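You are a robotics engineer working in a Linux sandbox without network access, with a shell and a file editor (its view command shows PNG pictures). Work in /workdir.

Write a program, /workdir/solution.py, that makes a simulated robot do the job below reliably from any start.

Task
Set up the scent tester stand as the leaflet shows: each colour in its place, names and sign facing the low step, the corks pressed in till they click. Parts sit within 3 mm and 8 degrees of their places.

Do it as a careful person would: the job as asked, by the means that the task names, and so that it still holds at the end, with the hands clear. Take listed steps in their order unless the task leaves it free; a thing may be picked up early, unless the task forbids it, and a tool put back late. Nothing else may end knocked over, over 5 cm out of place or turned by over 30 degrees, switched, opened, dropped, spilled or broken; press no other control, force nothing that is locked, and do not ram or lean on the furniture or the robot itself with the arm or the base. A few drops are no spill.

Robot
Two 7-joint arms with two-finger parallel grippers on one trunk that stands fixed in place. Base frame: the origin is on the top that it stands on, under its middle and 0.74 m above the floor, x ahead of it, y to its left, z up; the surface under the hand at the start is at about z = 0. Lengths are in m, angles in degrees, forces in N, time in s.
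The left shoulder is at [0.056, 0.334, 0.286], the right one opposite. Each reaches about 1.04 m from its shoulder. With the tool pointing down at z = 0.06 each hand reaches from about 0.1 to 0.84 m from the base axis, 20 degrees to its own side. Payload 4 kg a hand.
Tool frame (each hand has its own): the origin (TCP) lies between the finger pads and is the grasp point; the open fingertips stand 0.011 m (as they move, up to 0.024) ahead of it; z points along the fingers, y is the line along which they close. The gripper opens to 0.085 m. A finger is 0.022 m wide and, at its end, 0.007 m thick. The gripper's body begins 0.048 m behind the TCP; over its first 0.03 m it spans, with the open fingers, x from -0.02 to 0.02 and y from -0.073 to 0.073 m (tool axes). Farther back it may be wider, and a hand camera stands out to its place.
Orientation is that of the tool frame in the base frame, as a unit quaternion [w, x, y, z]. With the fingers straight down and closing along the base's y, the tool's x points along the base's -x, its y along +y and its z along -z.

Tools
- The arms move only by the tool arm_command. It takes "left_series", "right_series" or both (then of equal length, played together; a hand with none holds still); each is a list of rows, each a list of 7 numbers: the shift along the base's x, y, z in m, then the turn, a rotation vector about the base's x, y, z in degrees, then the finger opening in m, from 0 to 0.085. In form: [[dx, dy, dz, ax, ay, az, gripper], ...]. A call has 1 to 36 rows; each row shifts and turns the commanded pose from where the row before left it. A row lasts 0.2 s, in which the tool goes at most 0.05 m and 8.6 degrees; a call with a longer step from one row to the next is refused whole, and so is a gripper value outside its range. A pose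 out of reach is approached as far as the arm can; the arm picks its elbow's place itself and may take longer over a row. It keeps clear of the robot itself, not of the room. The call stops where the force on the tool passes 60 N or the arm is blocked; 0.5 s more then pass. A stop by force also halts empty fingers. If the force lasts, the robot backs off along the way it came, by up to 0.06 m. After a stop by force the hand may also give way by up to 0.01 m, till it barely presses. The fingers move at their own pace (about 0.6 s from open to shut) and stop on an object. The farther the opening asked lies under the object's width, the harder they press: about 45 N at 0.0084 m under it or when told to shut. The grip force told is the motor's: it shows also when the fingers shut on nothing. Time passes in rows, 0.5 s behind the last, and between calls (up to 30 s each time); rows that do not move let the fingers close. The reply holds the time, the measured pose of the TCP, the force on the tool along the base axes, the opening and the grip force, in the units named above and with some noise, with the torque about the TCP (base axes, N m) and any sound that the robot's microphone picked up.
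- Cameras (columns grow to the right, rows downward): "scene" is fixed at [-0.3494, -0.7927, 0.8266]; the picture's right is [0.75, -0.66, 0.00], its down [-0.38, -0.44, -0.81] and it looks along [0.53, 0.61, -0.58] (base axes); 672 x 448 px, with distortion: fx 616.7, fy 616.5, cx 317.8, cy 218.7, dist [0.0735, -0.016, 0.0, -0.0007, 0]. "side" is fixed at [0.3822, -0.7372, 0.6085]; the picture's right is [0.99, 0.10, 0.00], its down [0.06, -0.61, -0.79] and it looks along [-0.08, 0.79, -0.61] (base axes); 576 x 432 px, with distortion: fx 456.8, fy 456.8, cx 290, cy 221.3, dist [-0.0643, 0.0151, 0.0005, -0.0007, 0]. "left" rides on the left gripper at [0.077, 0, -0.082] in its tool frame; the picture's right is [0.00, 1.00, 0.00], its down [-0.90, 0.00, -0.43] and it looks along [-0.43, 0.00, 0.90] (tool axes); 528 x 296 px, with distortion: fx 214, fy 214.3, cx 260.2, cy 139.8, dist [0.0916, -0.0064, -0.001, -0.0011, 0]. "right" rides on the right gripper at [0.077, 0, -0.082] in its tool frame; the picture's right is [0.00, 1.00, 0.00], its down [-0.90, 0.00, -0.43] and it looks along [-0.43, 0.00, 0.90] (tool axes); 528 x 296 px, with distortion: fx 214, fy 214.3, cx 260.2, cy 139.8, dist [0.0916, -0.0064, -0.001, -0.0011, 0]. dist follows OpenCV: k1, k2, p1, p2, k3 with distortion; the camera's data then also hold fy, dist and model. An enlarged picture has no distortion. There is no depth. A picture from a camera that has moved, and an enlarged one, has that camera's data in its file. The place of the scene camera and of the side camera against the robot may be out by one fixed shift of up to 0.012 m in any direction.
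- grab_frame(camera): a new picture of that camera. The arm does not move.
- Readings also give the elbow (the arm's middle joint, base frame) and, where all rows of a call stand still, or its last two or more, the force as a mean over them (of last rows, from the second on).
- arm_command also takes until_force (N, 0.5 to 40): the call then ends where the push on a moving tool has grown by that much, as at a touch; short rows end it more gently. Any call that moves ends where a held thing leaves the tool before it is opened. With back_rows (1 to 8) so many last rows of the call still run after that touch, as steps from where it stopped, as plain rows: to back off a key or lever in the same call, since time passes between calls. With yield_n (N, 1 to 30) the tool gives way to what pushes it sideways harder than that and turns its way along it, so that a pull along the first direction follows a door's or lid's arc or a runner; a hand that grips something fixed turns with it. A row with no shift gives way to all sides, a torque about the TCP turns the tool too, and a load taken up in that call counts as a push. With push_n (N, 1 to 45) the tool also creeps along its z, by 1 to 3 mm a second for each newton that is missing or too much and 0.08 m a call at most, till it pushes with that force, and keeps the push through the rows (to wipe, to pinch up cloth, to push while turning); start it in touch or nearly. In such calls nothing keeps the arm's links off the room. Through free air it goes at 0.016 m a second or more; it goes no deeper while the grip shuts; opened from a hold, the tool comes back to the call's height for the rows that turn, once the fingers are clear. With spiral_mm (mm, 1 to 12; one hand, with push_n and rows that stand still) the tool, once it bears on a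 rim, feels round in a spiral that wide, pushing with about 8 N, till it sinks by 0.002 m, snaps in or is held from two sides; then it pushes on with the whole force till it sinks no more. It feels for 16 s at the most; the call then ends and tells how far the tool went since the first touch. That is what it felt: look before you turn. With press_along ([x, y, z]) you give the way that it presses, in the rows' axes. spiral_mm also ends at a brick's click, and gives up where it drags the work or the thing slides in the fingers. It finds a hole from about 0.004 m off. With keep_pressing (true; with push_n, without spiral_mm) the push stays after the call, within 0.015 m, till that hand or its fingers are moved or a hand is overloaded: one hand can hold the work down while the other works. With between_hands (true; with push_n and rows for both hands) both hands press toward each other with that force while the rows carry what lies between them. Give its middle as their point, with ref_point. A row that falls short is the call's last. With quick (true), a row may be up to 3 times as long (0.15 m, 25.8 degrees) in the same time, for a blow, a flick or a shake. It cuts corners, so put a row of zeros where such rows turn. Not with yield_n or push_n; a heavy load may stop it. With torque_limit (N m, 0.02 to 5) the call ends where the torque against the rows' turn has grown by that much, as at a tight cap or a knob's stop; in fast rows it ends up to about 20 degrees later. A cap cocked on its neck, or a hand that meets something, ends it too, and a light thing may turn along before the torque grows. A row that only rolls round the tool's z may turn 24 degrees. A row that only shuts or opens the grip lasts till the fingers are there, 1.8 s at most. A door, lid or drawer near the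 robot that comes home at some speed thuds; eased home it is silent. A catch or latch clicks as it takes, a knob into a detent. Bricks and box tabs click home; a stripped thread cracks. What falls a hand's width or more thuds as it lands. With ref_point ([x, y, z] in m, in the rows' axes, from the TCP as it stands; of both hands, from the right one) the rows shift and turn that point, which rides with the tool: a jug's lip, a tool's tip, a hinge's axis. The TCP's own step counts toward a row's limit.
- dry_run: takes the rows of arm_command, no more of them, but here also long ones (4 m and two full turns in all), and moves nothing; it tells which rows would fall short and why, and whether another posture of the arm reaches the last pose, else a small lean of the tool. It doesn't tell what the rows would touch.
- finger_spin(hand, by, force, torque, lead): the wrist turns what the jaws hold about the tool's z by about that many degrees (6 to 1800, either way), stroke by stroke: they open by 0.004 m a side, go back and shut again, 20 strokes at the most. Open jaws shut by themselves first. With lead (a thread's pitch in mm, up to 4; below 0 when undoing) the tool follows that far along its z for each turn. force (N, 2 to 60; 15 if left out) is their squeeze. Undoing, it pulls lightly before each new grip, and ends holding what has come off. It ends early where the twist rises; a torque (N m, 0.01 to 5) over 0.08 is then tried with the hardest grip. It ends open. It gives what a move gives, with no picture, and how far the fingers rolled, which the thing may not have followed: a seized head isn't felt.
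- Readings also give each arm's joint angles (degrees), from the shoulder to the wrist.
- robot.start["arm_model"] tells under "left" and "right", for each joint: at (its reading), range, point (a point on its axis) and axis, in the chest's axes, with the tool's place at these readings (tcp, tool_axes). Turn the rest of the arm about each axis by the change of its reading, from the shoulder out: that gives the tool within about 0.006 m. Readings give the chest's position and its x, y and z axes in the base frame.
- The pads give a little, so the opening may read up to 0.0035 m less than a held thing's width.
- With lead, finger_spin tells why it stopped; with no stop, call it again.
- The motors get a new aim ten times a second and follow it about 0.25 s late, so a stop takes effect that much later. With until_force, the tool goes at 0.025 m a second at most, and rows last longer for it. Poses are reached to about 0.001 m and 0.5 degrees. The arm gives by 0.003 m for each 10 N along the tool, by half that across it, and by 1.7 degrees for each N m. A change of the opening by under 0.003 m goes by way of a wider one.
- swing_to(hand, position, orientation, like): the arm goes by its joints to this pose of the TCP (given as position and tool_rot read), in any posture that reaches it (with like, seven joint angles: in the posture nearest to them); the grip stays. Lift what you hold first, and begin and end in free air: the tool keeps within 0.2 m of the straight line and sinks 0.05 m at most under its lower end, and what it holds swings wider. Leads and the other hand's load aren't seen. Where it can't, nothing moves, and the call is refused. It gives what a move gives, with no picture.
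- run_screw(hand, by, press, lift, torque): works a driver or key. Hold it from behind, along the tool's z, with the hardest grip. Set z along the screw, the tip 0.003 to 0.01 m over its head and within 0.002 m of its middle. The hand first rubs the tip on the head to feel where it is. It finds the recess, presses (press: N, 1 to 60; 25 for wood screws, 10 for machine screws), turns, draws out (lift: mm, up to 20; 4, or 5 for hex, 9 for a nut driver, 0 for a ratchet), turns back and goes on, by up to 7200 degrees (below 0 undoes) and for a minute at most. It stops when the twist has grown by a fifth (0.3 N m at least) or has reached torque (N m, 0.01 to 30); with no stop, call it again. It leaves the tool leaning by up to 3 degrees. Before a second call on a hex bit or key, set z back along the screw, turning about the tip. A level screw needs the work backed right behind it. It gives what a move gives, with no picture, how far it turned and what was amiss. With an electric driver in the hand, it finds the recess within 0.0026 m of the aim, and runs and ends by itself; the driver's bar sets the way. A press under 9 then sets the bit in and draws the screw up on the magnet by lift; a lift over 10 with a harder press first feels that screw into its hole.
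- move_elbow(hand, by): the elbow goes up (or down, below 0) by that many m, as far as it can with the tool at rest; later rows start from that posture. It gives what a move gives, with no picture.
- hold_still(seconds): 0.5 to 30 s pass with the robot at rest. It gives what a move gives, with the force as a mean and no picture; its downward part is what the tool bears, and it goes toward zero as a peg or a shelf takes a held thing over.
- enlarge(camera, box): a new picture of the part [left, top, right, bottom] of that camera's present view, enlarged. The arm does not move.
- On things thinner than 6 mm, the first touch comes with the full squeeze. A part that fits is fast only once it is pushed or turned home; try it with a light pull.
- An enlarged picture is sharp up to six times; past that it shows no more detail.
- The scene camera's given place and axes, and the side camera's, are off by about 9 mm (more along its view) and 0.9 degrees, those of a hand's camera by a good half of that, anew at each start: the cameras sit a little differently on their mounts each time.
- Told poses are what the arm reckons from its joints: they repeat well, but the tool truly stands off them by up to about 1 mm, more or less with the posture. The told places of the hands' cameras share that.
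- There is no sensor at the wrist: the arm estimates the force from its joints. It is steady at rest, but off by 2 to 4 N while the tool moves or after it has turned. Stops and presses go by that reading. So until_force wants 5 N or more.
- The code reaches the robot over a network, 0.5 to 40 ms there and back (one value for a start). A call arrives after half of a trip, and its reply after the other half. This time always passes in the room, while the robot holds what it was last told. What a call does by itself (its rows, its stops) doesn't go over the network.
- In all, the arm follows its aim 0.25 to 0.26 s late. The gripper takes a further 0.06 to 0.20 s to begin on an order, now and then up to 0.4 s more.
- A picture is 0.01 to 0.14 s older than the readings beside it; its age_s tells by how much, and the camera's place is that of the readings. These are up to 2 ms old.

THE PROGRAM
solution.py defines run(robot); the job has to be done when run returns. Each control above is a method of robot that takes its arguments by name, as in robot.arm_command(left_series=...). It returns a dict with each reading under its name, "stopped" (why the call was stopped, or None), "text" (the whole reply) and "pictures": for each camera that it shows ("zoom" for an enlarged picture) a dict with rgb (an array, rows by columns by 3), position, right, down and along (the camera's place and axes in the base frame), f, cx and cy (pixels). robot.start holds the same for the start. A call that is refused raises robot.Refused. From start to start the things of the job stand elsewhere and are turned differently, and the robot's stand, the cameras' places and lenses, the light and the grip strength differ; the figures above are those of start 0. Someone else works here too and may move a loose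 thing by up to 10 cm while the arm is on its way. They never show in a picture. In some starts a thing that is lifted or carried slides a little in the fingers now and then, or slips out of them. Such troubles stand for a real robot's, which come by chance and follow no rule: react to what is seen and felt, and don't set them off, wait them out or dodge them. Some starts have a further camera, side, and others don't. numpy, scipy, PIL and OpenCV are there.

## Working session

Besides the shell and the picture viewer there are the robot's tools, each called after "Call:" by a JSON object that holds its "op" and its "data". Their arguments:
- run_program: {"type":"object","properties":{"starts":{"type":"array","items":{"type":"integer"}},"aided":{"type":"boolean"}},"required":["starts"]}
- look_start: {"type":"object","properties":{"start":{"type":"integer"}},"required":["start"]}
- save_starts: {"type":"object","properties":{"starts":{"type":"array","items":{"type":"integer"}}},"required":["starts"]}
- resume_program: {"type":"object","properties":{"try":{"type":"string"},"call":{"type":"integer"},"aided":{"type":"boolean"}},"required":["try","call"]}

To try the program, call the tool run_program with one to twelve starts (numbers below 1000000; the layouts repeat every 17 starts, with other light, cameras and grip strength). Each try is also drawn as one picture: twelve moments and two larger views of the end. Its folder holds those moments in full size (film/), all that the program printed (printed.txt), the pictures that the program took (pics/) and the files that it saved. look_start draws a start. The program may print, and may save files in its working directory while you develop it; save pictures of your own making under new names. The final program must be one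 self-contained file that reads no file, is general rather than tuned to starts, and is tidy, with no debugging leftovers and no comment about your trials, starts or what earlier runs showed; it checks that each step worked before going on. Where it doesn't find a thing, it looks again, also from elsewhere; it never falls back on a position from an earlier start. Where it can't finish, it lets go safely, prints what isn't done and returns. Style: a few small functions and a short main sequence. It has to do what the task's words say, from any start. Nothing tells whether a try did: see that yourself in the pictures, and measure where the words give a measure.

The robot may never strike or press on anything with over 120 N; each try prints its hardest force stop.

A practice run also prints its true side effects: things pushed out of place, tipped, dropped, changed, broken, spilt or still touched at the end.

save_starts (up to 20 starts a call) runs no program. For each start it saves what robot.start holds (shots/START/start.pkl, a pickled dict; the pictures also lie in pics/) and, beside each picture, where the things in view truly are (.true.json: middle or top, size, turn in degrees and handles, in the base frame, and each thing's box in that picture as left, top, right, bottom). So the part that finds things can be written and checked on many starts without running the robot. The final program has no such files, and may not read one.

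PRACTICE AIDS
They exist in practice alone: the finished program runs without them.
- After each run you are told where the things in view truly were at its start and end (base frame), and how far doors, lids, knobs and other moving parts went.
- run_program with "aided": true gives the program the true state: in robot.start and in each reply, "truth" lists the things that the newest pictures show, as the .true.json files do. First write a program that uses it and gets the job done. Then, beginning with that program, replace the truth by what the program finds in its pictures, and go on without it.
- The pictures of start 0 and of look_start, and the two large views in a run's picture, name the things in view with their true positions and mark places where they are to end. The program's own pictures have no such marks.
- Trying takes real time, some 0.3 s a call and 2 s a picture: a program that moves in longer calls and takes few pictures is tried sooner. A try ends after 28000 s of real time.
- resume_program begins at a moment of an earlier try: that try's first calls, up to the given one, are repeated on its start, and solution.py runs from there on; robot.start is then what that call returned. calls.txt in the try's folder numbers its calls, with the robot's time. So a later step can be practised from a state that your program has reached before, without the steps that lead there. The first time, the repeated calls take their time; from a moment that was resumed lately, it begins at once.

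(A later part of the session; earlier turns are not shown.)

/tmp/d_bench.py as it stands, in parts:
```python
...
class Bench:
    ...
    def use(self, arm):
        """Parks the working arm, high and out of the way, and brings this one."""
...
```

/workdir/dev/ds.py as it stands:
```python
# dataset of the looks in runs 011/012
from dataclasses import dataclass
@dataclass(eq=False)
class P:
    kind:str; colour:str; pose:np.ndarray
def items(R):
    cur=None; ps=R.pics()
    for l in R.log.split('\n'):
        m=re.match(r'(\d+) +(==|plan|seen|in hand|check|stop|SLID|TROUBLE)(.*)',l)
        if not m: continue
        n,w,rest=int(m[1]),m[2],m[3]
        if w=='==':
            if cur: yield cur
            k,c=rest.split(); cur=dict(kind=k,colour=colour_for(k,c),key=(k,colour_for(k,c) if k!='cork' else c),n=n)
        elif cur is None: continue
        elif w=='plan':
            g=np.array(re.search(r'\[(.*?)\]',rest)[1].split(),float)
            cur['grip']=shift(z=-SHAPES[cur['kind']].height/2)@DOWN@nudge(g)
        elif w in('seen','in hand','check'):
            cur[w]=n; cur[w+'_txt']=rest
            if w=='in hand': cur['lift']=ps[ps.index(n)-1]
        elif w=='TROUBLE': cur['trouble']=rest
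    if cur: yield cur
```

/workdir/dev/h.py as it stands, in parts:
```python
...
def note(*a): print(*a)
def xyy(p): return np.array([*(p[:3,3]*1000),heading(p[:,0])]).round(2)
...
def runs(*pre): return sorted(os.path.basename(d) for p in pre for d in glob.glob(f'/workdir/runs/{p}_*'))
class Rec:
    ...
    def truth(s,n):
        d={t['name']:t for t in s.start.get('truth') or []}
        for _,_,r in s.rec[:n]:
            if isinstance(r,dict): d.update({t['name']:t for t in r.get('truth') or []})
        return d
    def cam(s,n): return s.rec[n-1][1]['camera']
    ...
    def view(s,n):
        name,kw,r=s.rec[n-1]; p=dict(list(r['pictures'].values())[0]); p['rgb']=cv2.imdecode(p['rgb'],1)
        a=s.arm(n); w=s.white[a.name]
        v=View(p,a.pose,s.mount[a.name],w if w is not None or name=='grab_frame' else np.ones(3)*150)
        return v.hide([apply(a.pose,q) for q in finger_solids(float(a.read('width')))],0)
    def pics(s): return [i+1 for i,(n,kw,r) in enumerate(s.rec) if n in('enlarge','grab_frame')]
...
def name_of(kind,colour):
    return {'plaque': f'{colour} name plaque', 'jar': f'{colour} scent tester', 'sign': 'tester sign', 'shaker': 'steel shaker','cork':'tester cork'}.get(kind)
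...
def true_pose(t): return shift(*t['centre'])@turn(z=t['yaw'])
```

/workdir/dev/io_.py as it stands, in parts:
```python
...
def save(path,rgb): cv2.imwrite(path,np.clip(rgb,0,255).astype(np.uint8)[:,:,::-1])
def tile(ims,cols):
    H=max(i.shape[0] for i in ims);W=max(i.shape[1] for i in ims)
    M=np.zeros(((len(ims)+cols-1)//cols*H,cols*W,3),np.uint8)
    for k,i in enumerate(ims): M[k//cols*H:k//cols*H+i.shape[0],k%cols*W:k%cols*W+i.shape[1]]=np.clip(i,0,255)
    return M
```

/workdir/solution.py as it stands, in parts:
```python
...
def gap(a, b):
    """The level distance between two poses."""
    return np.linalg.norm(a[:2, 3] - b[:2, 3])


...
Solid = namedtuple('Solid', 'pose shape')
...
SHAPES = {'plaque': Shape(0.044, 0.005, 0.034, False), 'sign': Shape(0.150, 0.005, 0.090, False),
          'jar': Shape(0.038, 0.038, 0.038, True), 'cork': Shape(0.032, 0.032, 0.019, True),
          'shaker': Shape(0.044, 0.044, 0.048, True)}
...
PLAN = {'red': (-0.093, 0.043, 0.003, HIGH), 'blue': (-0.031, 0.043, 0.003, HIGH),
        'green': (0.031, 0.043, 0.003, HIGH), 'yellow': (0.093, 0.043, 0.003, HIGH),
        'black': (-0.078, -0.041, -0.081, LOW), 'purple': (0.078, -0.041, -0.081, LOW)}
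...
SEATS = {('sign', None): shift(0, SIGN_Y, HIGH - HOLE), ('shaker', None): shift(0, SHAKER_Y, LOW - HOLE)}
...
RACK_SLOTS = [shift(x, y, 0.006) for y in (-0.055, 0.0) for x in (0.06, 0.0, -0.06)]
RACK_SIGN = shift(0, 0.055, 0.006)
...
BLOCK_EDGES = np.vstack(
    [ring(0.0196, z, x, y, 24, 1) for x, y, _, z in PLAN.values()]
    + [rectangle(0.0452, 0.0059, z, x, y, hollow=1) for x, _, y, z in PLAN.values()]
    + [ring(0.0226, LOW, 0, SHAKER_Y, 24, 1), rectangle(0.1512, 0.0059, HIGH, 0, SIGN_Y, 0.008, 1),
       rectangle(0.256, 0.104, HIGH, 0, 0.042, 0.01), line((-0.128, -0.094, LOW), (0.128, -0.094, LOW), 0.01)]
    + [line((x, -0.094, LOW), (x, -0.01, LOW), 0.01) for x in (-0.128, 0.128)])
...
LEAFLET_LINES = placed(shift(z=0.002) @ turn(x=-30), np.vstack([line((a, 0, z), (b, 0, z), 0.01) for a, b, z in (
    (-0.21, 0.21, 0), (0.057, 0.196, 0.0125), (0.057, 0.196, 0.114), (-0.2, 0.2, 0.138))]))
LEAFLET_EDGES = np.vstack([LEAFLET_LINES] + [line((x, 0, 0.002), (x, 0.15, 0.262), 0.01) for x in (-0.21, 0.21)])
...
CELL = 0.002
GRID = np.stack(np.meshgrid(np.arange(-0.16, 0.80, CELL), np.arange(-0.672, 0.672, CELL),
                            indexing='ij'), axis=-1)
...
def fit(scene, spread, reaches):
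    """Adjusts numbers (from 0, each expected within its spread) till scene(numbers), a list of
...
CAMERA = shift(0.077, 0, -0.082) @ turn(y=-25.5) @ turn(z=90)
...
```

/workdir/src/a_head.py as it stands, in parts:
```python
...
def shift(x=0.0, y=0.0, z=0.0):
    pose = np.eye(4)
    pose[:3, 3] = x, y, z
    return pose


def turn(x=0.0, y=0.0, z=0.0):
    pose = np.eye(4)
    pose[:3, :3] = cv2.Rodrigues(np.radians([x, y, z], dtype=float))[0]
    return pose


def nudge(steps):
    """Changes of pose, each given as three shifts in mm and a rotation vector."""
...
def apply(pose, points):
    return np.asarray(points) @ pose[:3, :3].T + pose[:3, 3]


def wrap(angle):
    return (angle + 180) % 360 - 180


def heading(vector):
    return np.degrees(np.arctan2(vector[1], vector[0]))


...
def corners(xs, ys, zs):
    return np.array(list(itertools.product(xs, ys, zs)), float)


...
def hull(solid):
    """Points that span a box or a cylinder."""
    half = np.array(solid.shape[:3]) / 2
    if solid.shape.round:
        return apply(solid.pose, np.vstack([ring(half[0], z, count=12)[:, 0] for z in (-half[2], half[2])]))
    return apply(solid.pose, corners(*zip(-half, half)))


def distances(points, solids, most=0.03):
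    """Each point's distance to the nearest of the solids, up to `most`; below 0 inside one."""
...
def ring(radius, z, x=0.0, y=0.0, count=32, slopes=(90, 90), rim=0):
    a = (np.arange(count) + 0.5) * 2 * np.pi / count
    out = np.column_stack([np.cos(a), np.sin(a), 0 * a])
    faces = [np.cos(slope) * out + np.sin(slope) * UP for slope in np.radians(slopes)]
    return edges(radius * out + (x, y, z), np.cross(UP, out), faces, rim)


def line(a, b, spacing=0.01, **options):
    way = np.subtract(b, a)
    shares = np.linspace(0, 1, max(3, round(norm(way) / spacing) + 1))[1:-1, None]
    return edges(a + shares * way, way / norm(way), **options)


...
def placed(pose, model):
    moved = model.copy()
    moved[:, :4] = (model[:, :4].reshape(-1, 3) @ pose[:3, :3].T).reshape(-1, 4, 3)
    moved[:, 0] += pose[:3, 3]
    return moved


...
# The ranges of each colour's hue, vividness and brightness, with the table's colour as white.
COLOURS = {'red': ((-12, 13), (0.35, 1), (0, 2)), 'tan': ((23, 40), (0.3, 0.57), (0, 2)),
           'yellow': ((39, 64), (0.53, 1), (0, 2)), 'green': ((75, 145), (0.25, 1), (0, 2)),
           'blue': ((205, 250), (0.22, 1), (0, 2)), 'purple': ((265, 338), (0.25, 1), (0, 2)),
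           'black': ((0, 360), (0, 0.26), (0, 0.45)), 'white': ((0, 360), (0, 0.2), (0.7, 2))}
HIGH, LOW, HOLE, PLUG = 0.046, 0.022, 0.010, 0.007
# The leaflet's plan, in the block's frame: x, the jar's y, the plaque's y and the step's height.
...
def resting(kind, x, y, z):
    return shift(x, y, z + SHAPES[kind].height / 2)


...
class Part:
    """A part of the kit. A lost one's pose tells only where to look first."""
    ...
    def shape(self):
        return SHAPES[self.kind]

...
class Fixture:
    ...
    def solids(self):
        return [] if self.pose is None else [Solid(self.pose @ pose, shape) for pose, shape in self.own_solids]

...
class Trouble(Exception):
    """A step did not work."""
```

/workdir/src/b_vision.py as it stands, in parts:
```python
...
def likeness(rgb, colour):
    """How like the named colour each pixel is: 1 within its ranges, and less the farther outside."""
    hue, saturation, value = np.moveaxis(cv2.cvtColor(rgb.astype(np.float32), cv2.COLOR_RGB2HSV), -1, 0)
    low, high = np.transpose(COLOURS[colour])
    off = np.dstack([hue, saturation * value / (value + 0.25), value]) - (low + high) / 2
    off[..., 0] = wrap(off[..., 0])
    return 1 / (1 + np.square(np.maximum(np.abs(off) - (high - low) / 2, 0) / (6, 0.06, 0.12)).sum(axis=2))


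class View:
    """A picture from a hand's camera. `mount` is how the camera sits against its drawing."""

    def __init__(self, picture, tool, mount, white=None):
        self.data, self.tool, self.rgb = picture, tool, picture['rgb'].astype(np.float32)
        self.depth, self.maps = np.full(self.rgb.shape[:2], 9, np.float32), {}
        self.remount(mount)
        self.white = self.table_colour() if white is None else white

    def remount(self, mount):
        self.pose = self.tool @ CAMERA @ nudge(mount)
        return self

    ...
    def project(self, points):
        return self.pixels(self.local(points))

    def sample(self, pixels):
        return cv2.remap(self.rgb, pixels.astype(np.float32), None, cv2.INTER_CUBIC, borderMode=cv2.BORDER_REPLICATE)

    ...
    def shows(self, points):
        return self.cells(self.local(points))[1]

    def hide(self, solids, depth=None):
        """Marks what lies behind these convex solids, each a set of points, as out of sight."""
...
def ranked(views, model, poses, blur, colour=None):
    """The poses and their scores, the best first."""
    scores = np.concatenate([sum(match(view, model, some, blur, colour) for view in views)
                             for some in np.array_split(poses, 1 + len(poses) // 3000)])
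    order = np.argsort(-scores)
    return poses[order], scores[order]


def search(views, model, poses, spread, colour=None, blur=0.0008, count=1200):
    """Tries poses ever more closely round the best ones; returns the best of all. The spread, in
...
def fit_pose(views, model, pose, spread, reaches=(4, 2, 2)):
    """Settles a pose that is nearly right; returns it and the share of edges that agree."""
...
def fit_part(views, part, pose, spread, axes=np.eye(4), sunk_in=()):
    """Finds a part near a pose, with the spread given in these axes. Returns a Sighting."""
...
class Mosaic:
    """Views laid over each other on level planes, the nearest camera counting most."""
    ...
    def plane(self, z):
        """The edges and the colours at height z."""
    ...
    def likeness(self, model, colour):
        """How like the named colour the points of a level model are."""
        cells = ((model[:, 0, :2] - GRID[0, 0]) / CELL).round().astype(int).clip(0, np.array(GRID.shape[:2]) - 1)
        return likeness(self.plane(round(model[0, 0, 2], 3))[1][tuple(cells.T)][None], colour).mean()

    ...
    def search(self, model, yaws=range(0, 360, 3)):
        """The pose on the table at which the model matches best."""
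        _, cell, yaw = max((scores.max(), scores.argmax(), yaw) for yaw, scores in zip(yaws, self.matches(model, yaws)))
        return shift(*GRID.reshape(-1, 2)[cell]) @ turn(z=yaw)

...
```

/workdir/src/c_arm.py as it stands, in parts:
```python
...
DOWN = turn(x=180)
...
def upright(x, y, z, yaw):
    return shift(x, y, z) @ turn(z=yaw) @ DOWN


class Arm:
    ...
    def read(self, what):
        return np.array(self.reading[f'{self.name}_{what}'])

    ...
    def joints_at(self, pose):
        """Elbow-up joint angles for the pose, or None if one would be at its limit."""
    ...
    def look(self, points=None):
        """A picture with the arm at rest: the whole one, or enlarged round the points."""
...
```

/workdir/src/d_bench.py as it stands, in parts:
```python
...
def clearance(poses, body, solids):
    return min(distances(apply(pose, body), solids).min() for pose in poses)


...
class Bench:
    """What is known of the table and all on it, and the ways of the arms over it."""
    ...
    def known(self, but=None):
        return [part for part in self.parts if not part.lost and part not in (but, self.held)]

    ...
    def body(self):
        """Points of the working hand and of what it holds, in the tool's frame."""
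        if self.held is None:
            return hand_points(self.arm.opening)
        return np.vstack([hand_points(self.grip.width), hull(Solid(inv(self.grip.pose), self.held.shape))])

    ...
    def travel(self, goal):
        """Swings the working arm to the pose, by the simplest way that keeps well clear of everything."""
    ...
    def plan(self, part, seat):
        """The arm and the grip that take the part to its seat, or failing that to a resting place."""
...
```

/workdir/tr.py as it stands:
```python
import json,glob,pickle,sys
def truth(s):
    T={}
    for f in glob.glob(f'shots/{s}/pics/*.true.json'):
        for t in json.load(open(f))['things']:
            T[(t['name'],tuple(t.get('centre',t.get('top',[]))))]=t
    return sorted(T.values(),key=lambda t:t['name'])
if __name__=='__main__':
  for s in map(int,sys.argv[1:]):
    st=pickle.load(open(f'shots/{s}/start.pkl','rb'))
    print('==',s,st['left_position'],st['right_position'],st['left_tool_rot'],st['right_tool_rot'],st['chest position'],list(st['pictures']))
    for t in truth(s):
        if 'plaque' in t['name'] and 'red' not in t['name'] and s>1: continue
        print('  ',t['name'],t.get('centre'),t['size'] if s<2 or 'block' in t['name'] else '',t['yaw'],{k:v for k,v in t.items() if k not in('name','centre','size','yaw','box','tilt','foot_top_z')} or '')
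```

```bash
cd /workdir && cat > src/e_find.py <<'E'

# ---------------------------------------------------------------- finding things

MIDDLE = shift(0.3, 0, 0.02)
FLIPS = [turn(), turn(x=180), turn(y=180), turn(z=180)]
FACES = np.array([turn(), turn(x=180), turn(x=90), turn(x=-90), turn(y=90), turn(y=-90)])
SURE = 0.3


def around(pose, half):
    return pose[:3, 3] + corners((-half, half), (-half, half), (-0.02, 0.02))


def sweep(bench, x):
    """Views of the table from along the working arm's side of it."""
    views = []
    for y in (0.38, 0.22, 0.06, -0.1):
        bench.travel(upright(x, y * bench.arm.side, 0.32, -90 * bench.arm.side))
        views.append(bench.arm.look())
    return views


def calibrate(bench):
    """Finds how the working hand's camera sits, and the block's exact pose, from views of the block."""
    arm, block, views = bench.arm, bench.block.pose, []
    outward = heading(block[:3, 3] - arm.shoulder[:3, 3])
    for yaw, aside in ((-90, 0.05), (-90, -0.05), (0, 0), (90, 0)):
        pose = upright(*block[:2, 3], 0.19, outward + yaw * arm.side) @ shift(0.025, aside)
        if arm.joints_at(pose) is not None and clearance([pose], bench.body(), bench.solids()) > 0.01:
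            bench.travel(pose)
            views.append(arm.look(apply(block, BLOCK_EDGES[:, 0])))
    if len(views) < 2:
        raise Trouble('the block was not found')

    def moved(x):
        return block @ nudge([x[6], x[7], 0, 0, 0, x[8]])

    x, share = fit(lambda x: [(view.remount(x[:6]), placed(moved(x), BLOCK_EDGES)) for view in views],
                   np.array([4, 4, 6, 0.5, 0.5, 0.5, 10, 10, 3]), [20, 16, 12, 8, 6, 4, 3, 2, 2])
    note('calib', arm.name, len(views), x, round(share, 2), xyy(moved(x)))
    if share < 0.75:
        raise Trouble('the block was not found')
    arm.mount, bench.block.pose = x[:6], moved(x)


def find_leaflet(mosaic):
    pose = mosaic.search(LEAFLET_LINES, range(-110, -69, 2))
    return fit_pose(mosaic.views, LEAFLET_EDGES, pose, (20, 5, 0, 0, 0, 2), (16, 8, 4, 2, 2))[0]


def by_colour(mosaic, models):
    """Which of the models has which of the plan's colours."""
    scores = np.reshape([[mosaic.likeness(model, colour) for colour in PLAN] for model in models], (-1, len(PLAN)))
    note('  colours', {list(PLAN)[j]: round(float(scores[i, j]), 2) for i, j in zip(*linear_sum_assignment(-scores))})
    return {list(PLAN)[j]: i for i, j in zip(*linear_sum_assignment(-scores)) if scores[i, j] > 0.2}


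def find_plates(mosaic, rack):
    """The poses of the sign and of the plaques in the rack, as lists by kind and colour."""
    slots = [rack @ slot for slot in RACK_SLOTS]
    colours = by_colour(mosaic, [placed(slot, line((-0.02, 0, 0.009), (0.02, 0, 0.009), 0.002)) for slot in slots])
    return {('sign', None): [rack @ RACK_SIGN], **{('plaque', colour): [slots[k]] for colour, k in colours.items()}}


def find_round(mosaic, solids):
    """The poses of the round parts that stand on the table, as lists by kind and colour."""
    def tops(kind, colour=None, least=0.7):
        return [resting(kind, x, y, 0) for score, x, y in mosaic.tops(kind)
                if score > least and distances(np.array([[x, y, 0.01]]), solids)[0] > 0.01
                and (not colour or mosaic.likeness(ring(0.006, SHAPES[kind].height, x, y), colour) > 0.4)]

    jars = tops('jar', 'white')
    colours = by_colour(mosaic, [placed(jar, ring(0.016, 0.019)) for jar in jars])
    return {('cork', 'tan'): tops('cork', 'tan'), ('shaker', None): tops('shaker', least=0.9),
            **{('jar', colour): [jars[k]] for colour, k in colours.items()}}


def survey(bench, x):
    """Finds the block, the leaflet, the rack and the parts. Parts that do not show are noted as lost."""
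    views = []
    for arm in bench.arms:
        bench.use(arm)
        new = sweep(bench, x)
        arm.white = np.median([view.white for view in new], axis=0)
        if not views:
            mosaic = Mosaic(new)
            bench.block.pose, bench.leaflet.pose = mosaic.search(BLOCK_EDGES), find_leaflet(mosaic)
        calibrate(bench)
        views += [view.remount(arm.mount) for view in new]
    mosaic = Mosaic(views)
    bench.leaflet.pose = find_leaflet(mosaic)
    rack, share = fit_pose(views, FULL_RACK_EDGES, mosaic.search(FULL_RACK_EDGES), (3, 3, 0, 0, 0, 2))
    note('rack', xyy(rack), round(share, 2), 'leaflet', xyy(bench.leaflet.pose))
    if share < 0.5:
        raise Trouble('the rack was not found')
    bench.rack.pose = rack
    found = find_plates(mosaic, rack) | find_round(mosaic, bench.solids())
    for kind, colour in SEATS:
        key = kind, 'tan' if kind == 'cork' else colour
        bench.parts.append(Part(*key, found[key].pop(0)) if found.get(key) else Part(*key, MIDDLE, lost=True))
    note('stock', [(p.kind, p.colour, *(p.pose[:2, 3] * 1000).round().astype(int).tolist(), *['LOST'] * p.lost) for p in bench.parts if p.shape.round or p.lost])


def look_round(bench, spot, distance, points=None):
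    """Views of a spot from three sides, as far as the working hand can get there."""
    arm, views = bench.arm, []
    for yaw in (-110, 0, 110):
        best = shift(*spot[:3, 3]) @ turn(z=heading((spot - arm.shoulder)[:3, 3]) + yaw) @ DOWN @ shift(
            *-apply(CAMERA, (0, 0, distance)))
        for pose in (shift(*share * (arm.ready - best)[:3, 3]) @ best for share in np.linspace(0, 1, 11)):
            if arm.joints_at(pose) is not None and clearance([pose], bench.body(), bench.solids()) > 0.025:
                bench.travel(pose)
                views.append(arm.look(points).hide(hull(part.solid) for part in bench.known()))
                break
    return views


def fallen_poses(bench, part, spot, spread, count):
    """Random poses in which a part may have come to rest round a spot, most of them on one of its faces."""
    poses = nudge(RANDOM.uniform(-180, 180, (count, 1)) * np.eye(6)[5]) @ FACES[RANDOM.integers(6, size=count)]
    poses[::4, :3, :3] = Rotation.random(len(poses[::4]), RANDOM).as_matrix()
    poses[:, :3, 3] = RANDOM.normal(spot[:3, 3], spread, (count, 3))
    lowest = -(poses[:, 2, :3] @ hull(Solid(np.eye(4), part.shape)).T).min(axis=1)
    aloft = distances(poses[:, :3, 3] * (1, 1, 0), bench.block.solids + bench.rack.solids) < part.shape.length / 5
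    poses[:, 2, 3] = np.where(aloft, np.abs(poses[:, 2, 3]) % 0.1, lowest)
    return poses[distances(poses[:, :3, 3], bench.solids()) > 0]


def seek(bench, views, part, spot, spread, count):
    """Sightings of a part that may lie in any way round a spot, the likeliest first."""
    model, sightings = COARSE[part.kind], []
    poses = ranked(views, model, fallen_poses(bench, part, spot, spread, count), 0.003, part.colour)[0][:600]
    while len(poses) and len(sightings) < 8:
        alike = (norm(poses[:, :3, 3] - poses[0, :3, 3], axis=1) < 0.015) & (np.abs(poses[:, :3, 2] @ poses[0, :3, 2]) > 0.8)
        rough = search(views, model, poses[alike][:40], (5, 5, 5, 15, 15, 15), part.colour, blur=0.002)
        sightings += [fit_part(views, part, rough @ flip, (1, 1, 1, 3, 3, 3), rough) for flip in FLIPS[:1 + part.shape.round]]
        poses = poses[~alike]
    return sorted((seen for seen in sightings if distances(seen.pose[None, :3, 3], bench.solids())[0] > 0),
                  key=lambda seen: -seen.score)
E
cat > /tmp/t1.py <<'E'
exec(open('/workdir/dev/h.py').read())
for run in runs('009','011','012'):
    R=Rec(run); V=R.survey(); m=Mosaic(V); T=R.truth(60)
    out=[]
    for c in PLAN:
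        t=T.get(name_of('jar',c))
        if not t: continue
        mod=ring(0.016,0.038,*t['centre'][:2])
        cells = ((mod[:, 0, :2] - GRID[0, 0]) / CELL).round().astype(int)
        rgb=m.plane(0.038)[1][tuple(cells.T)][None]
        h,s,v=cv2.cvtColor(rgb.astype(np.float32),cv2.COLOR_RGB2HSV)[0].T
        if c=='yellow': out.append((c,np.percentile(h,[20,50,80]).round(),np.percentile(s*v/(v+.25),[20,50,80]).round(2),np.median(v).round(2)))
    print(run,*out)
E
python3 /tmp/t1.py
```

```text
009_start1 ('yellow', array([57., 61., 64.]), array([0.2 , 0.27, 0.32]), np.float32(1.13))
009_start11 ('yellow', array([63., 71., 77.]), array([0.14, 0.18, 0.32]), np.float32(1.18))
009_start13 ('yellow', array([58., 61., 68.]), array([0.11, 0.24, 0.39]), np.float32(1.12))
009_start2 ('yellow', array([ 56.,  73., 108.]), array([0.05, 0.19, 0.4 ]), np.float32(1.14))
009_start3 ('yellow', array([45., 50., 53.]), array([0.56, 0.59, 0.66]), np.float32(0.95))
009_start6 ('yellow', array([45., 51., 60.]), array([0.43, 0.54, 0.66]), np.float32(0.91))
009_start8 ('yellow', array([42., 49., 55.]), array([0.21, 0.28, 0.37]), np.float32(0.94))
009_start9 ('yellow', array([57., 60., 64.]), array([0.22, 0.36, 0.45]), np.float32(1.09))
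011_start1 ('yellow', array([62., 63., 64.]), array([0.38, 0.41, 0.44]), np.float32(1.38))
012_start0 ('yellow', array([57., 58., 60.]), array([0.3 , 0.35, 0.39]), np.float32(1.23))
012_start10 ('yellow', array([60., 62., 62.]), array([0.33, 0.37, 0.39]), np.float32(1.23))
012_start12 ('yellow', array([61., 62., 64.]), array([0.29, 0.36, 0.45]), np.float32(1.29))
012_start14 ('yellow', array([61., 63., 66.]), array([0.31, 0.33, 0.38]), np.float32(1.24))
012_start15 ('yellow', array([55., 56., 56.]), array([0.42, 0.44, 0.49]), np.float32(1.22))
012_start2 ('yellow', array([69., 70., 73.]), array([0.26, 0.29, 0.33]), np.float32(1.39))
012_start3 ('yellow', array([54., 55., 55.]), array([0.42, 0.46, 0.52]), np.float32(1.23))
012_start4 ('yellow', array([57., 62., 64.]), array([0.36, 0.4 , 0.48]), np.float32(1.37))
012_start5 ('yellow', array([62., 64., 66.]), array([0.3 , 0.32, 0.35]), np.float32(1.26))
012_start7 ('yellow', array([57., 58., 59.]), array([0.41, 0.45, 0.49]), np.float32(1.29))
```

```bash
cd /workdir && python3 - <<'E'
import re
p='src/a_head.py'; s=open(p).read()
a=s.index("COLOURS = {"); b=s.index("HIGH, LOW, HOLE")
s=s[:a]+"""COLOURS = {'red': [((-12, 13), (0.35, 1), (0, 2))], 'tan': [((23, 40), (0.3, 0.57), (0, 2))],
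           'yellow': [((39, 64), (0.53, 1), (0, 2)), ((52, 74), (0.27, 1), (1, 2))],
           'green': [((82, 145), (0.25, 1), (0, 2))], 'blue': [((205, 250), (0.22, 1), (0, 2))],
           'purple': [((265, 338), (0.25, 1), (0, 2))], 'black': [((0, 360), (0, 0.26), (0, 0.45))],
           'white': [((0, 360), (0, 0.2), (0.7, 2))]}
"""+s[b:]
open(p,'w').write(s)
p='src/b_vision.py'; s=open(p).read()
a=s.index("    low, high = np.transpose(COLOURS"); b=s.index("class View")
s=s[:a]+"""    ranges = np.array(COLOURS[colour], np.float32)
    off = np.dstack([hue, saturation * value / (value + 0.25), value])[:, :, None] - ranges.mean(axis=2)
    off[..., 0] = wrap(off[..., 0])
    outside = np.maximum(np.abs(off) - np.ptp(ranges, axis=2) / 2, 0) / (6, 0.06, 0.12)
    return 1 / (1 + np.square(outside).sum(axis=3).min(axis=2))


"""+s[b:]
open(p,'w').write(s)
E
cat > /tmp/t2.py <<'E'
exec(open('/workdir/dev/h.py').read())
for run in runs(*sys.argv[1:]):
    R=Rec(run); V=R.survey(); 
    if not hasattr(R,'block'):
        # calibrate from the record
        print('no cal',run); continue
    m=Mosaic(V); T=R.truth(56); print('==',run)
    b=Bench(R); b.block.pose,b.rack.pose,b.leaflet.pose=R.block,R.rack,R.leaflet
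    found=find_plates(m,R.rack)|find_round(m,b.solids())
    err={}
    for (k,c),ps in found.items():
        if k=='cork': continue
        t=T.get(name_of(k,c))
        err[k[0:2]+str(c)[:3]]=round(float(norm(ps[0][:3,3]-t['centre'])*1000)) if t and ps else None
    print(len(found),'corks',len(found['cork','tan']),'shakers',len(found['shaker',None]),{k:v for k,v in err.items() if v is None or v>2})
E
python3 /tmp/t2.py 011 012; ls dev/cal; ls /tmp/*.py | head -50; grep -l "dev/cal" /tmp/*.py
```

```text
== 011_start1
  colours {'red': 0.95, 'black': 0.82, 'green': 1.0, 'yellow': 1.0, 'blue': 1.0, 'purple': 1.0}
  colours {'yellow': 1.0, 'red': 1.0, 'blue': 1.0, 'black': 0.87, 'green': 1.0, 'purple': 1.0}
15 corks 6 shakers 1 {'jared': 3}
== 012_start0
  colours {'red': 0.74, 'black': 0.36, 'green': 1.0, 'yellow': 1.0, 'blue': 1.0, 'purple': 1.0}
  colours {'yellow': 0.95, 'red': 1.0, 'blue': 1.0, 'black': 0.98, 'purple': 1.0, 'green': 1.0}
15 corks 6 shakers 1 {'jayel': 3}
== 012_start10
  colours {'red': 1.0, 'black': 0.22, 'green': 1.0, 'yellow': 1.0, 'blue': 1.0, 'purple': 1.0}
  colours {'yellow': 1.0, 'red': 1.0, 'black': 0.96, 'blue': 1.0, 'purple': 1.0, 'green': 0.93}
15 corks 6 shakers 1 {}
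== 012_start12
  colours {'red': 1.0, 'black': 0.47, 'green': 0.92, 'yellow': 1.0, 'blue': 0.99, 'purple': 1.0}
  colours {'yellow': 1.0, 'red': 1.0, 'blue': 1.0, 'purple': 1.0, 'black': 0.89, 'green': 1.0}
15 corks 6 shakers 1 {'jabla': 4}
== 012_start14
  colours {'red': 1.0, 'black': 1.0, 'green': 0.97, 'yellow': 1.0, 'blue': 1.0, 'purple': 0.99}
  colours {'yellow': 1.0, 'red': 1.0, 'blue': 1.0, 'purple': 1.0, 'black': 0.74, 'green': 1.0}
15 corks 6 shakers 1 {}
== 012_start15
  colours {'red': 1.0, 'black': 1.0, 'green': 1.0, 'yellow': 1.0, 'blue': 1.0, 'purple': 1.0}
  colours {'yellow': 1.0, 'red': 1.0, 'black': 0.93, 'blue': 1.0, 'purple': 1.0, 'green': 1.0}
15 corks 6 shakers 1 {}
== 012_start2
  colours {'red': 0.61, 'black': 0.44, 'green': 1.0, 'yellow': 1.0, 'blue': 1.0, 'purple': 1.0}
  colours {'yellow': 0.89, 'red': 1.0, 'blue': 1.0, 'purple': 1.0, 'black': 0.98, 'green': 0.81}
15 corks 6 shakers 1 {'jabla': 3}
== 012_start3
  colours {'red': 1.0, 'black': 0.62, 'green': 0.9, 'yellow': 0.99, 'blue': 1.0, 'purple': 1.0}
  colours {'red': 1.0, 'blue': 1.0, 'yellow': 1.0, 'purple': 1.0, 'green': 1.0, 'black': 1.0}
15 corks 6 shakers 1 {'japur': 3}
== 012_start4
  colours {'red': 0.61, 'black': 0.36, 'green': 1.0, 'yellow': 1.0, 'blue': 1.0, 'purple': 1.0}
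  colours {'yellow': 1.0, 'red': 1.0, 'blue': 1.0, 'purple': 1.0, 'green': 0.99, 'black': 0.59}
15 corks 6 shakers 1 {}
== 012_start5
  colours {'red': 1.0, 'black': 0.52, 'green': 0.6, 'yellow': 0.99, 'blue': 1.0, 'purple': 0.99}
  colours {'red': 1.0, 'yellow': 1.0, 'black': 1.0, 'blue': 1.0, 'purple': 0.99, 'green': 0.99}
15 corks 6 shakers 1 {'jabla': 3}
== 012_start7
  colours {'red': 0.94, 'black': 0.71, 'green': 1.0, 'yellow': 1.0, 'blue': 1.0, 'purple': 1.0}
  colours {'yellow': 1.0, 'red': 1.0, 'purple': 1.0, 'black': 1.0, 'blue': 1.0, 'green': 1.0}
15 corks 6 shakers 1 {}
011_start1.pkl
012_start0.pkl
012_start10.pkl
012_start12.pkl
012_start14.pkl
012_start15.pkl
012_start2.pkl
012_start3.pkl
012_start4.pkl
012_start5.pkl
012_start7.pkl
/tmp/a.py
/tmp/cal.py
/tmp/d_bench.py
/tmp/e_job.py
/tmp/explore.py
/tmp/k.py
/tmp/m.py
/tmp/t.py
/tmp/t1.py
/tmp/t2.py
/tmp/t3.py
/tmp/t4.py
/tmp/t5.py
/tmp/t6.py
/tmp/t7.py
/tmp/t8.py
/tmp/v.py
/tmp/cal.py
```

```bash
cd /workdir && sed -i "s/for i, j in zip(\*linear_sum_assignment(-scores)) if scores\[i, j\] > 0.2}/for i, j in zip(*linear_sum_assignment(-scores))}/" src/e_find.py && cat /tmp/cal.py && python3 - <<'E'
exec(open('/workdir/dev/h.py').read())
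R=Rec('009_start6'); print([(n,R.rec[n-1][0],R.cam(n)) for n in R.pics()])
E
```

```text
exec(open('dev/h.py').read())
os.makedirs('dev/cal',exist_ok=True)
for run in runs('011','012'):
    R=Rec(run); t0=time.time()
    R.mount={'left':np.zeros(6),'right':np.zeros(6)}; R.white={'left':None,'right':None}
    ps=R.pics()[:16]; block=None; out=[]
    end=int(re.search(r'(\d+) rack',R.log).group(1)); ps=[n for n in ps if n<=end]
    for name in dict.fromkeys(R.cam(n) for n in ps):
        wide=[R.view(n) for n in ps if R.cam(n)==name and R.rec[n-1][0]=='grab_frame']
        R.white[name]=np.median([v.white for v in wide],axis=0)
        if block is None: block=Mosaic(wide).search(BLOCK_EDGES)
        views=[R.view(n) for n in ps if R.cam(n)==name and R.rec[n-1][0]=='enlarge']
        moved=lambda x: block@nudge([x[6],x[7],0,0,0,x[8]])
        x,share=fit(lambda x:[(v.remount(x[:6]),placed(moved(x),BLOCK_EDGES)) for v in views],np.array([4,4,4,.5,.5,.5,10,10,3]),[20,16,12,8,6,4,3,2,2])
        R.mount[name]=x[:6]; block=moved(x); out.append((name[0],x[:6],round(share,2),xyy(block)[[0,1,3]],R.white[name].round()))
    views=R.survey(); m=Mosaic(views)
    rack,share=fit_pose(views,FULL_RACK_EDGES,m.search(FULL_RACK_EDGES),[3,3,0,0,0,2])
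    leaf,s2=fit_pose(views,LEAFLET_EDGES,m.search(LEAFLET_LINES,range(-110,-69,2)),[20,5,0,0,0,2],[16,8,4,2,2])
    print(run,*out[0],'|',*out[1],'rack',round(share,2),'leaf',round(s2,2),round(time.time()-t0))
    pickle.dump((R.mount,R.white,block,rack,leaf),open(f'dev/cal/{run}.pkl','wb'))
[(6, 'grab_frame', 'left'), (9, 'grab_frame', 'left'), (12, 'grab_frame', 'left'), (15, 'grab_frame', 'left'), (18, 'enlarge', 'left'), (21, 'enlarge', 'left'), (24, 'enlarge', 'left'), (27, 'enlarge', 'left'), (33, 'grab_frame', 'right'), (36, 'grab_frame', 'right'), (39, 'grab_frame', 'right'), (42, 'grab_frame', 'right'), (45, 'enlarge', 'right'), (48, 'enlarge', 'right'), (51, 'enlarge', 'right'), (54, 'enlarge', 'right')]
```

```bash
cd /workdir && sed -i "s/runs('011','012')/runs(*sys.argv[1:])/; s/end=int(re.search(r'(\\\\d+) rack',R.log).group(1)); ps=\[n for n in ps if n<=end\]/ps=[n for n in ps if n<=57]/" /tmp/cal.py && cp /tmp/cal.py dev/cal.py && python3 /tmp/cal.py 009 && python3 /tmp/t2.py 009
cat > dev/plan_test.py <<'E'
exec(open('/workdir/dev/h.py').read())
def bench_of(R):
    m=Mosaic(R.survey()); b=Bench(R); b.block.pose,b.rack.pose,b.leaflet.pose=R.block,R.rack,R.leaflet
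    found=find_plates(m,R.rack)|find_round(m,b.solids())
    for kind, colour in SEATS:
        key = kind, 'tan' if kind == 'cork' else colour
        b.parts.append(Part(*key, found[key].pop(0)) if found.get(key) else Part(*key, MIDDLE, lost=True))
    b.arm=b.arms[1]
    return b
notes=[]
def note(*a): notes.append(a)
if __name__=='__main__':
  for run in sys.argv[1:]:
    R=Rec(run); b=bench_of(R); print('=====',run); sw=0
    for key in SEATS:
        seat=b.block.pose@SEATS[key]
        p=min([p for p in b.parts if not p.done and p.kind==key[0] and p.colour in (key[1],'tan')],key=lambda p:gap(p.pose,seat))
        for k in range(4):
            t=time.time()
            try: pl=b.plan(p,seat)
            except Trouble as e: print(key,xyy(p.pose),e,'!!!!!!'); break
            sw+=pl.arm is not b.arm; b.arm=pl.arm
            if pl.cost>5 or time.time()-t>3: print(key,xyy(p.pose)[:2],*notes[-1],round(time.time()-t,1))
            p.pose=pl.goal
            if pl.goal is seat: break
        p.pose=seat; p.done=True
    print('switches',sw)
E
timeout 500 python3 dev/plan_test.py 009_start6 009_start8 012_start0
```

```text
009_start1 l [-1.09  1.12 12.44 -0.    0.15  0.17] 0.96 [351.89  35.37 -92.09] [183. 160. 138.] | r [-3.26 -0.84  1.23  0.18 -0.34  0.2 ] 0.98 [351.48  34.9  -91.97] [169. 153. 139.] rack 0.87 leaf 0.79 7
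009_start11 l [-1.88  0.83 -1.01 -0.32 -0.05 -0.26] 0.98 [375.54 -53.85  -0.71] [175. 148. 122.] | r [ 2.56  4.25 -0.92 -0.17 -0.   -0.4 ] 0.98 [375.5  -54.42  -0.81] [201. 177. 157.] rack 0.87 leaf 0.81 7
009_start13 l [ 6.4  -4.23  0.86 -0.   -0.34  0.28] 0.98 [350.47  10.28  97.39] [157. 135. 111.] | r [ 1.75  0.68 -7.27  0.22  0.03  0.32] 0.98 [350.01  10.27  97.3 ] [193. 180. 164.] rack 0.89 leaf 0.83 7
009_start2 l [ 3.64  3.6  10.9  -0.07 -0.18 -0.23] 0.99 [270.69 124.     4.93] [182. 150. 119.] | r [-1.13 -2.96 -3.41  0.07  0.37  0.29] 0.94 [270.66 124.15   4.93] [188. 169. 153.] rack 0.9 leaf 0.85 8
009_start3 l [ 1.18  1.76 -1.04 -0.08  0.05 -0.04] 0.99 [380.46  33.     0.2 ] [145. 122.  98.] | r [ 1.95 -2.58  1.77  0.15  0.31 -0.1 ] 0.98 [380.79  32.85  -0.23] [187. 172. 153.] rack 0.86 leaf 0.73 8
009_start6 l [-2.93  2.01  2.4   0.23 -0.3  -0.39] 0.96 [213.03  25.72 -90.95] [150. 133. 112.] | r [-0.25 -2.42  8.48  0.26 -0.37  0.47] 0.99 [212.89  25.64 -91.33] [185. 162. 141.] rack 0.85 leaf 0.71 8
009_start8 l [ 1.59  5.82 -2.93 -0.34  0.46 -0.06] 0.99 [212.63  77.13   0.94] [166. 138. 111.] | r [-1.31 -2.89 -6.12  0.5   0.28  0.09] 0.99 [212.76  77.64   1.11] [177. 160. 143.] rack 0.84 leaf 0.84 7
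009_start9 l [ 1.91 -1.21 -1.01 -0.07  0.11 -0.25] 0.96 [385.87  45.31 -85.11] [176. 129.  98.] | r [-2.08 -3.35 13.51  0.3  -0.06  0.5 ] 0.98 [386.34  45.48 -85.04] [168. 152. 137.] rack 0.74 leaf 0.81 8
== 009_start1
  colours {'red': 0.88, 'black': 0.52, 'green': 1.0, 'yellow': 1.0, 'blue': 1.0, 'purple': 1.0}
  colours {'yellow': 1.0, 'red': 1.0, 'blue': 1.0, 'black': 0.69, 'purple': 1.0, 'green': 0.95}
15 corks 6 shakers 1 {}
== 009_start11
  colours {'red': 0.58, 'black': 0.32, 'green': 0.58, 'yellow': 0.98, 'blue': 1.0, 'purple': 1.0}
  colours {'yellow': 1.0, 'red': 1.0, 'blue': 1.0, 'purple': 1.0, 'green': 0.97, 'black': 0.68}
15 corks 6 shakers 1 {}
== 009_start13
  colours {'red': 0.99, 'black': 0.37, 'green': 1.0, 'yellow': 1.0, 'blue': 1.0, 'purple': 1.0}
  colours {'yellow': 1.0, 'red': 1.0, 'black': 0.96, 'blue': 1.0, 'green': 1.0, 'purple': 1.0}
15 corks 6 shakers 1 {'jabla': 3}
== 009_start2
  colours {'red': 0.49, 'black': 0.24, 'green': 0.98, 'yellow': 0.99, 'blue': 1.0, 'purple': 1.0}
  colours {'yellow': 0.86, 'red': 1.0, 'blue': 1.0, 'purple': 1.0, 'green': 0.93, 'black': 0.53}
15 corks 6 shakers 1 {'jabla': 3}
== 009_start3
  colours {'red': 1.0, 'black': 0.45, 'green': 0.91, 'yellow': 1.0, 'blue': 1.0, 'purple': 1.0}
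  colours {'yellow': 1.0, 'red': 1.0, 'blue': 1.0, 'purple': 1.0, 'green': 1.0, 'black': 1.0}
15 corks 6 shakers 1 {}
== 009_start6
  colours {'red': 1.0, 'black': 0.99, 'green': 1.0, 'yellow': 1.0, 'blue': 1.0, 'purple': 1.0}
  colours {'yellow': 1.0, 'blue': 1.0, 'red': 1.0, 'black': 1.0, 'green': 1.0, 'purple': 1.0}
15 corks 6 shakers 1 {}
== 009_start8
  colours {'red': 1.0, 'black': 0.15, 'green': 0.77, 'yellow': 1.0, 'blue': 1.0, 'purple': 1.0}
  colours {'yellow': 1.0, 'red': 1.0, 'blue': 1.0, 'green': 1.0, 'purple': 1.0, 'black': 0.92}
15 corks 6 shakers 1 {}
== 009_start9
  colours {'red': 1.0, 'black': 0.26, 'green': 0.94, 'yellow': 0.99, 'blue': 1.0, 'purple': 1.0}
  colours {'yellow': 1.0, 'red': 1.0, 'blue': 1.0, 'purple': 1.0, 'black': 0.89, 'green': 1.0}
15 corks 6 shakers 1 {}
===== 009_start6
('plaque', 'blue') [250.28 292.98]   plan right 5.8 grip [ -0.    -0.    23.09   0.   180.     0.  ] tilt 0 goal seat 0.1
('plaque', 'yellow') [258.92 233.61]   plan right 5.7 grip [ -0.    -0.    23.09   0.   180.     0.  ] tilt 0 goal seat 0.1
('plaque', 'purple') [241.64 352.35]   plan right 25.7 grip [ -0.    -0.    23.09   0.   180.     0.  ] tilt 0 goal [293.87  23.76  53.    -0.    -0.   -91.33] 0.3
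('plaque', 'purple') [293.87  23.76]   plan left 8.6 grip [  2.72   0.    24.85 179.01  -0.   -18.82] tilt 12 goal seat 0.9
('jar', 'yellow') [ 152. -330.]   plan left 8.3 grip [  4.38   0.    22.17 176.69  -0.   -34.35] tilt 22 goal seat 0.8
('jar', 'black') [  10. -246.]   plan left 7.2 grip [  2.43   0.    21.49 179.01  -0.   -18.82] tilt 12 goal seat 0.6
('cork', 'purple') [ 222. -384.]   plan left 5.1 grip [  2.56   0.    24.09 179.01  -0.   -18.82] tilt 12 goal seat 0.9
('shaker', None) [ 64. 228.]   plan right 7.7 grip [  2.27   0.    21.72 179.01  -0.   -18.82] tilt 12 goal seat 1.0
switches 4
===== 009_start8
('plaque', 'blue') [373.07 299.13]   plan right 5.3 grip [ -0.    -0.    23.09   0.   180.     0.  ] tilt 0 goal seat 0.1
('plaque', 'green') [308.81 349.08]   plan left 5.4 grip [ -0.    -0.    29.09   0.   180.     0.  ] tilt 0 goal seat 0.1
('plaque', 'yellow') [383.11 239.97]   plan left 6.1 grip [ -0.    -0.    23.09   0.   180.     0.  ] tilt 0 goal seat 0.1
('plaque', 'purple') [363.03 358.28]   plan left 6.1 grip [ -0.    -0.    23.09   0.   180.     0.  ] tilt 0 goal seat 0.1
('jar', 'black') [ 258. -278.]   plan left 5.9 grip [  0.    0.   19.7 180.    0.    0. ] tilt 0 goal seat 1.0
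('shaker', None) [158. 312.]   plan right 7.6 grip [  2.27   0.    21.72 179.01  -0.   -18.82] tilt 12 goal seat 0.8
switches 8
===== 012_start0
('plaque', 'blue') [396.3  308.25]   plan left 7.3 grip [  0.     0.    23.09 180.     0.     0.  ] tilt 0 goal seat 0.1
('plaque', 'yellow') [379.69 250.59]   plan left 5.4 grip [  0.     0.    23.09 180.     0.     0.  ] tilt 0 goal seat 0.1
('plaque', 'purple') [412.91 365.9 ]   plan left 5.3 grip [  0.     0.    23.09 180.     0.     0.  ] tilt 0 goal seat 0.1
('jar', 'black') [ 168. -334.]   plan left 7.2 grip [  2.43   0.    21.49 179.01  -0.   -18.82] tilt 12 goal seat 0.5
('cork', 'purple') [ 254. -400.]   plan right 5.6 grip [  2.56   0.    24.09 179.01  -0.   -18.82] tilt 12 goal seat 1.0
switches 6
```

```bash
cd /workdir && cat > /tmp/v.py <<'E'
exec(open('/workdir/dev/h.py').read()); exec(open('/workdir/dev/ds.py').read())
def face(v,kind,pose,side,res):
    L,W,H=SHAPES[kind][:3]
    x,z=np.meshgrid(np.arange(-L/2-.004,L/2+.004,res)*-side,np.arange(H/2+.004,-H/2-.004,-res))
    return v.sample(v.project(apply(pose,np.dstack([x,0*x+side*W/2,z]))))
ims=[];ims2=[]
for run in ('012_start0','012_start4','012_start7'):
    R=Rec(run); T=R.truth(10**4)
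    for c in list(PLAN)+[None]:
        kind='plaque' if c else 'sign'
        best=None
        for n in R.pics()[16:]:
            t=R.truth(n).get(name_of(kind,c))
            if not t: continue
            pose=true_pose(t); v=R.view(n); d=v.pose[:3,3]-pose[:3,3]
            cs=-(d@pose[:3,1])/norm(d); q=cs*v.data['f']/norm(d)
            if v.shows(apply(pose,corners((-.02,.02),(0,),(0,.017)))).all() and (best is None or q>best[0]) and cs>.45: best=(q,v,pose,n)
        if best: (ims if c else ims2).append(face(best[1],kind,best[2],-1,.0002 if c else .0004))
save('/tmp/a.png',np.vstack([cv2.resize(tile(ims,6),(1560,630)),cv2.resize(tile(ims2,3),(1560,320))]))
E
python3 /tmp/v.py
```

```text
(no output)
```

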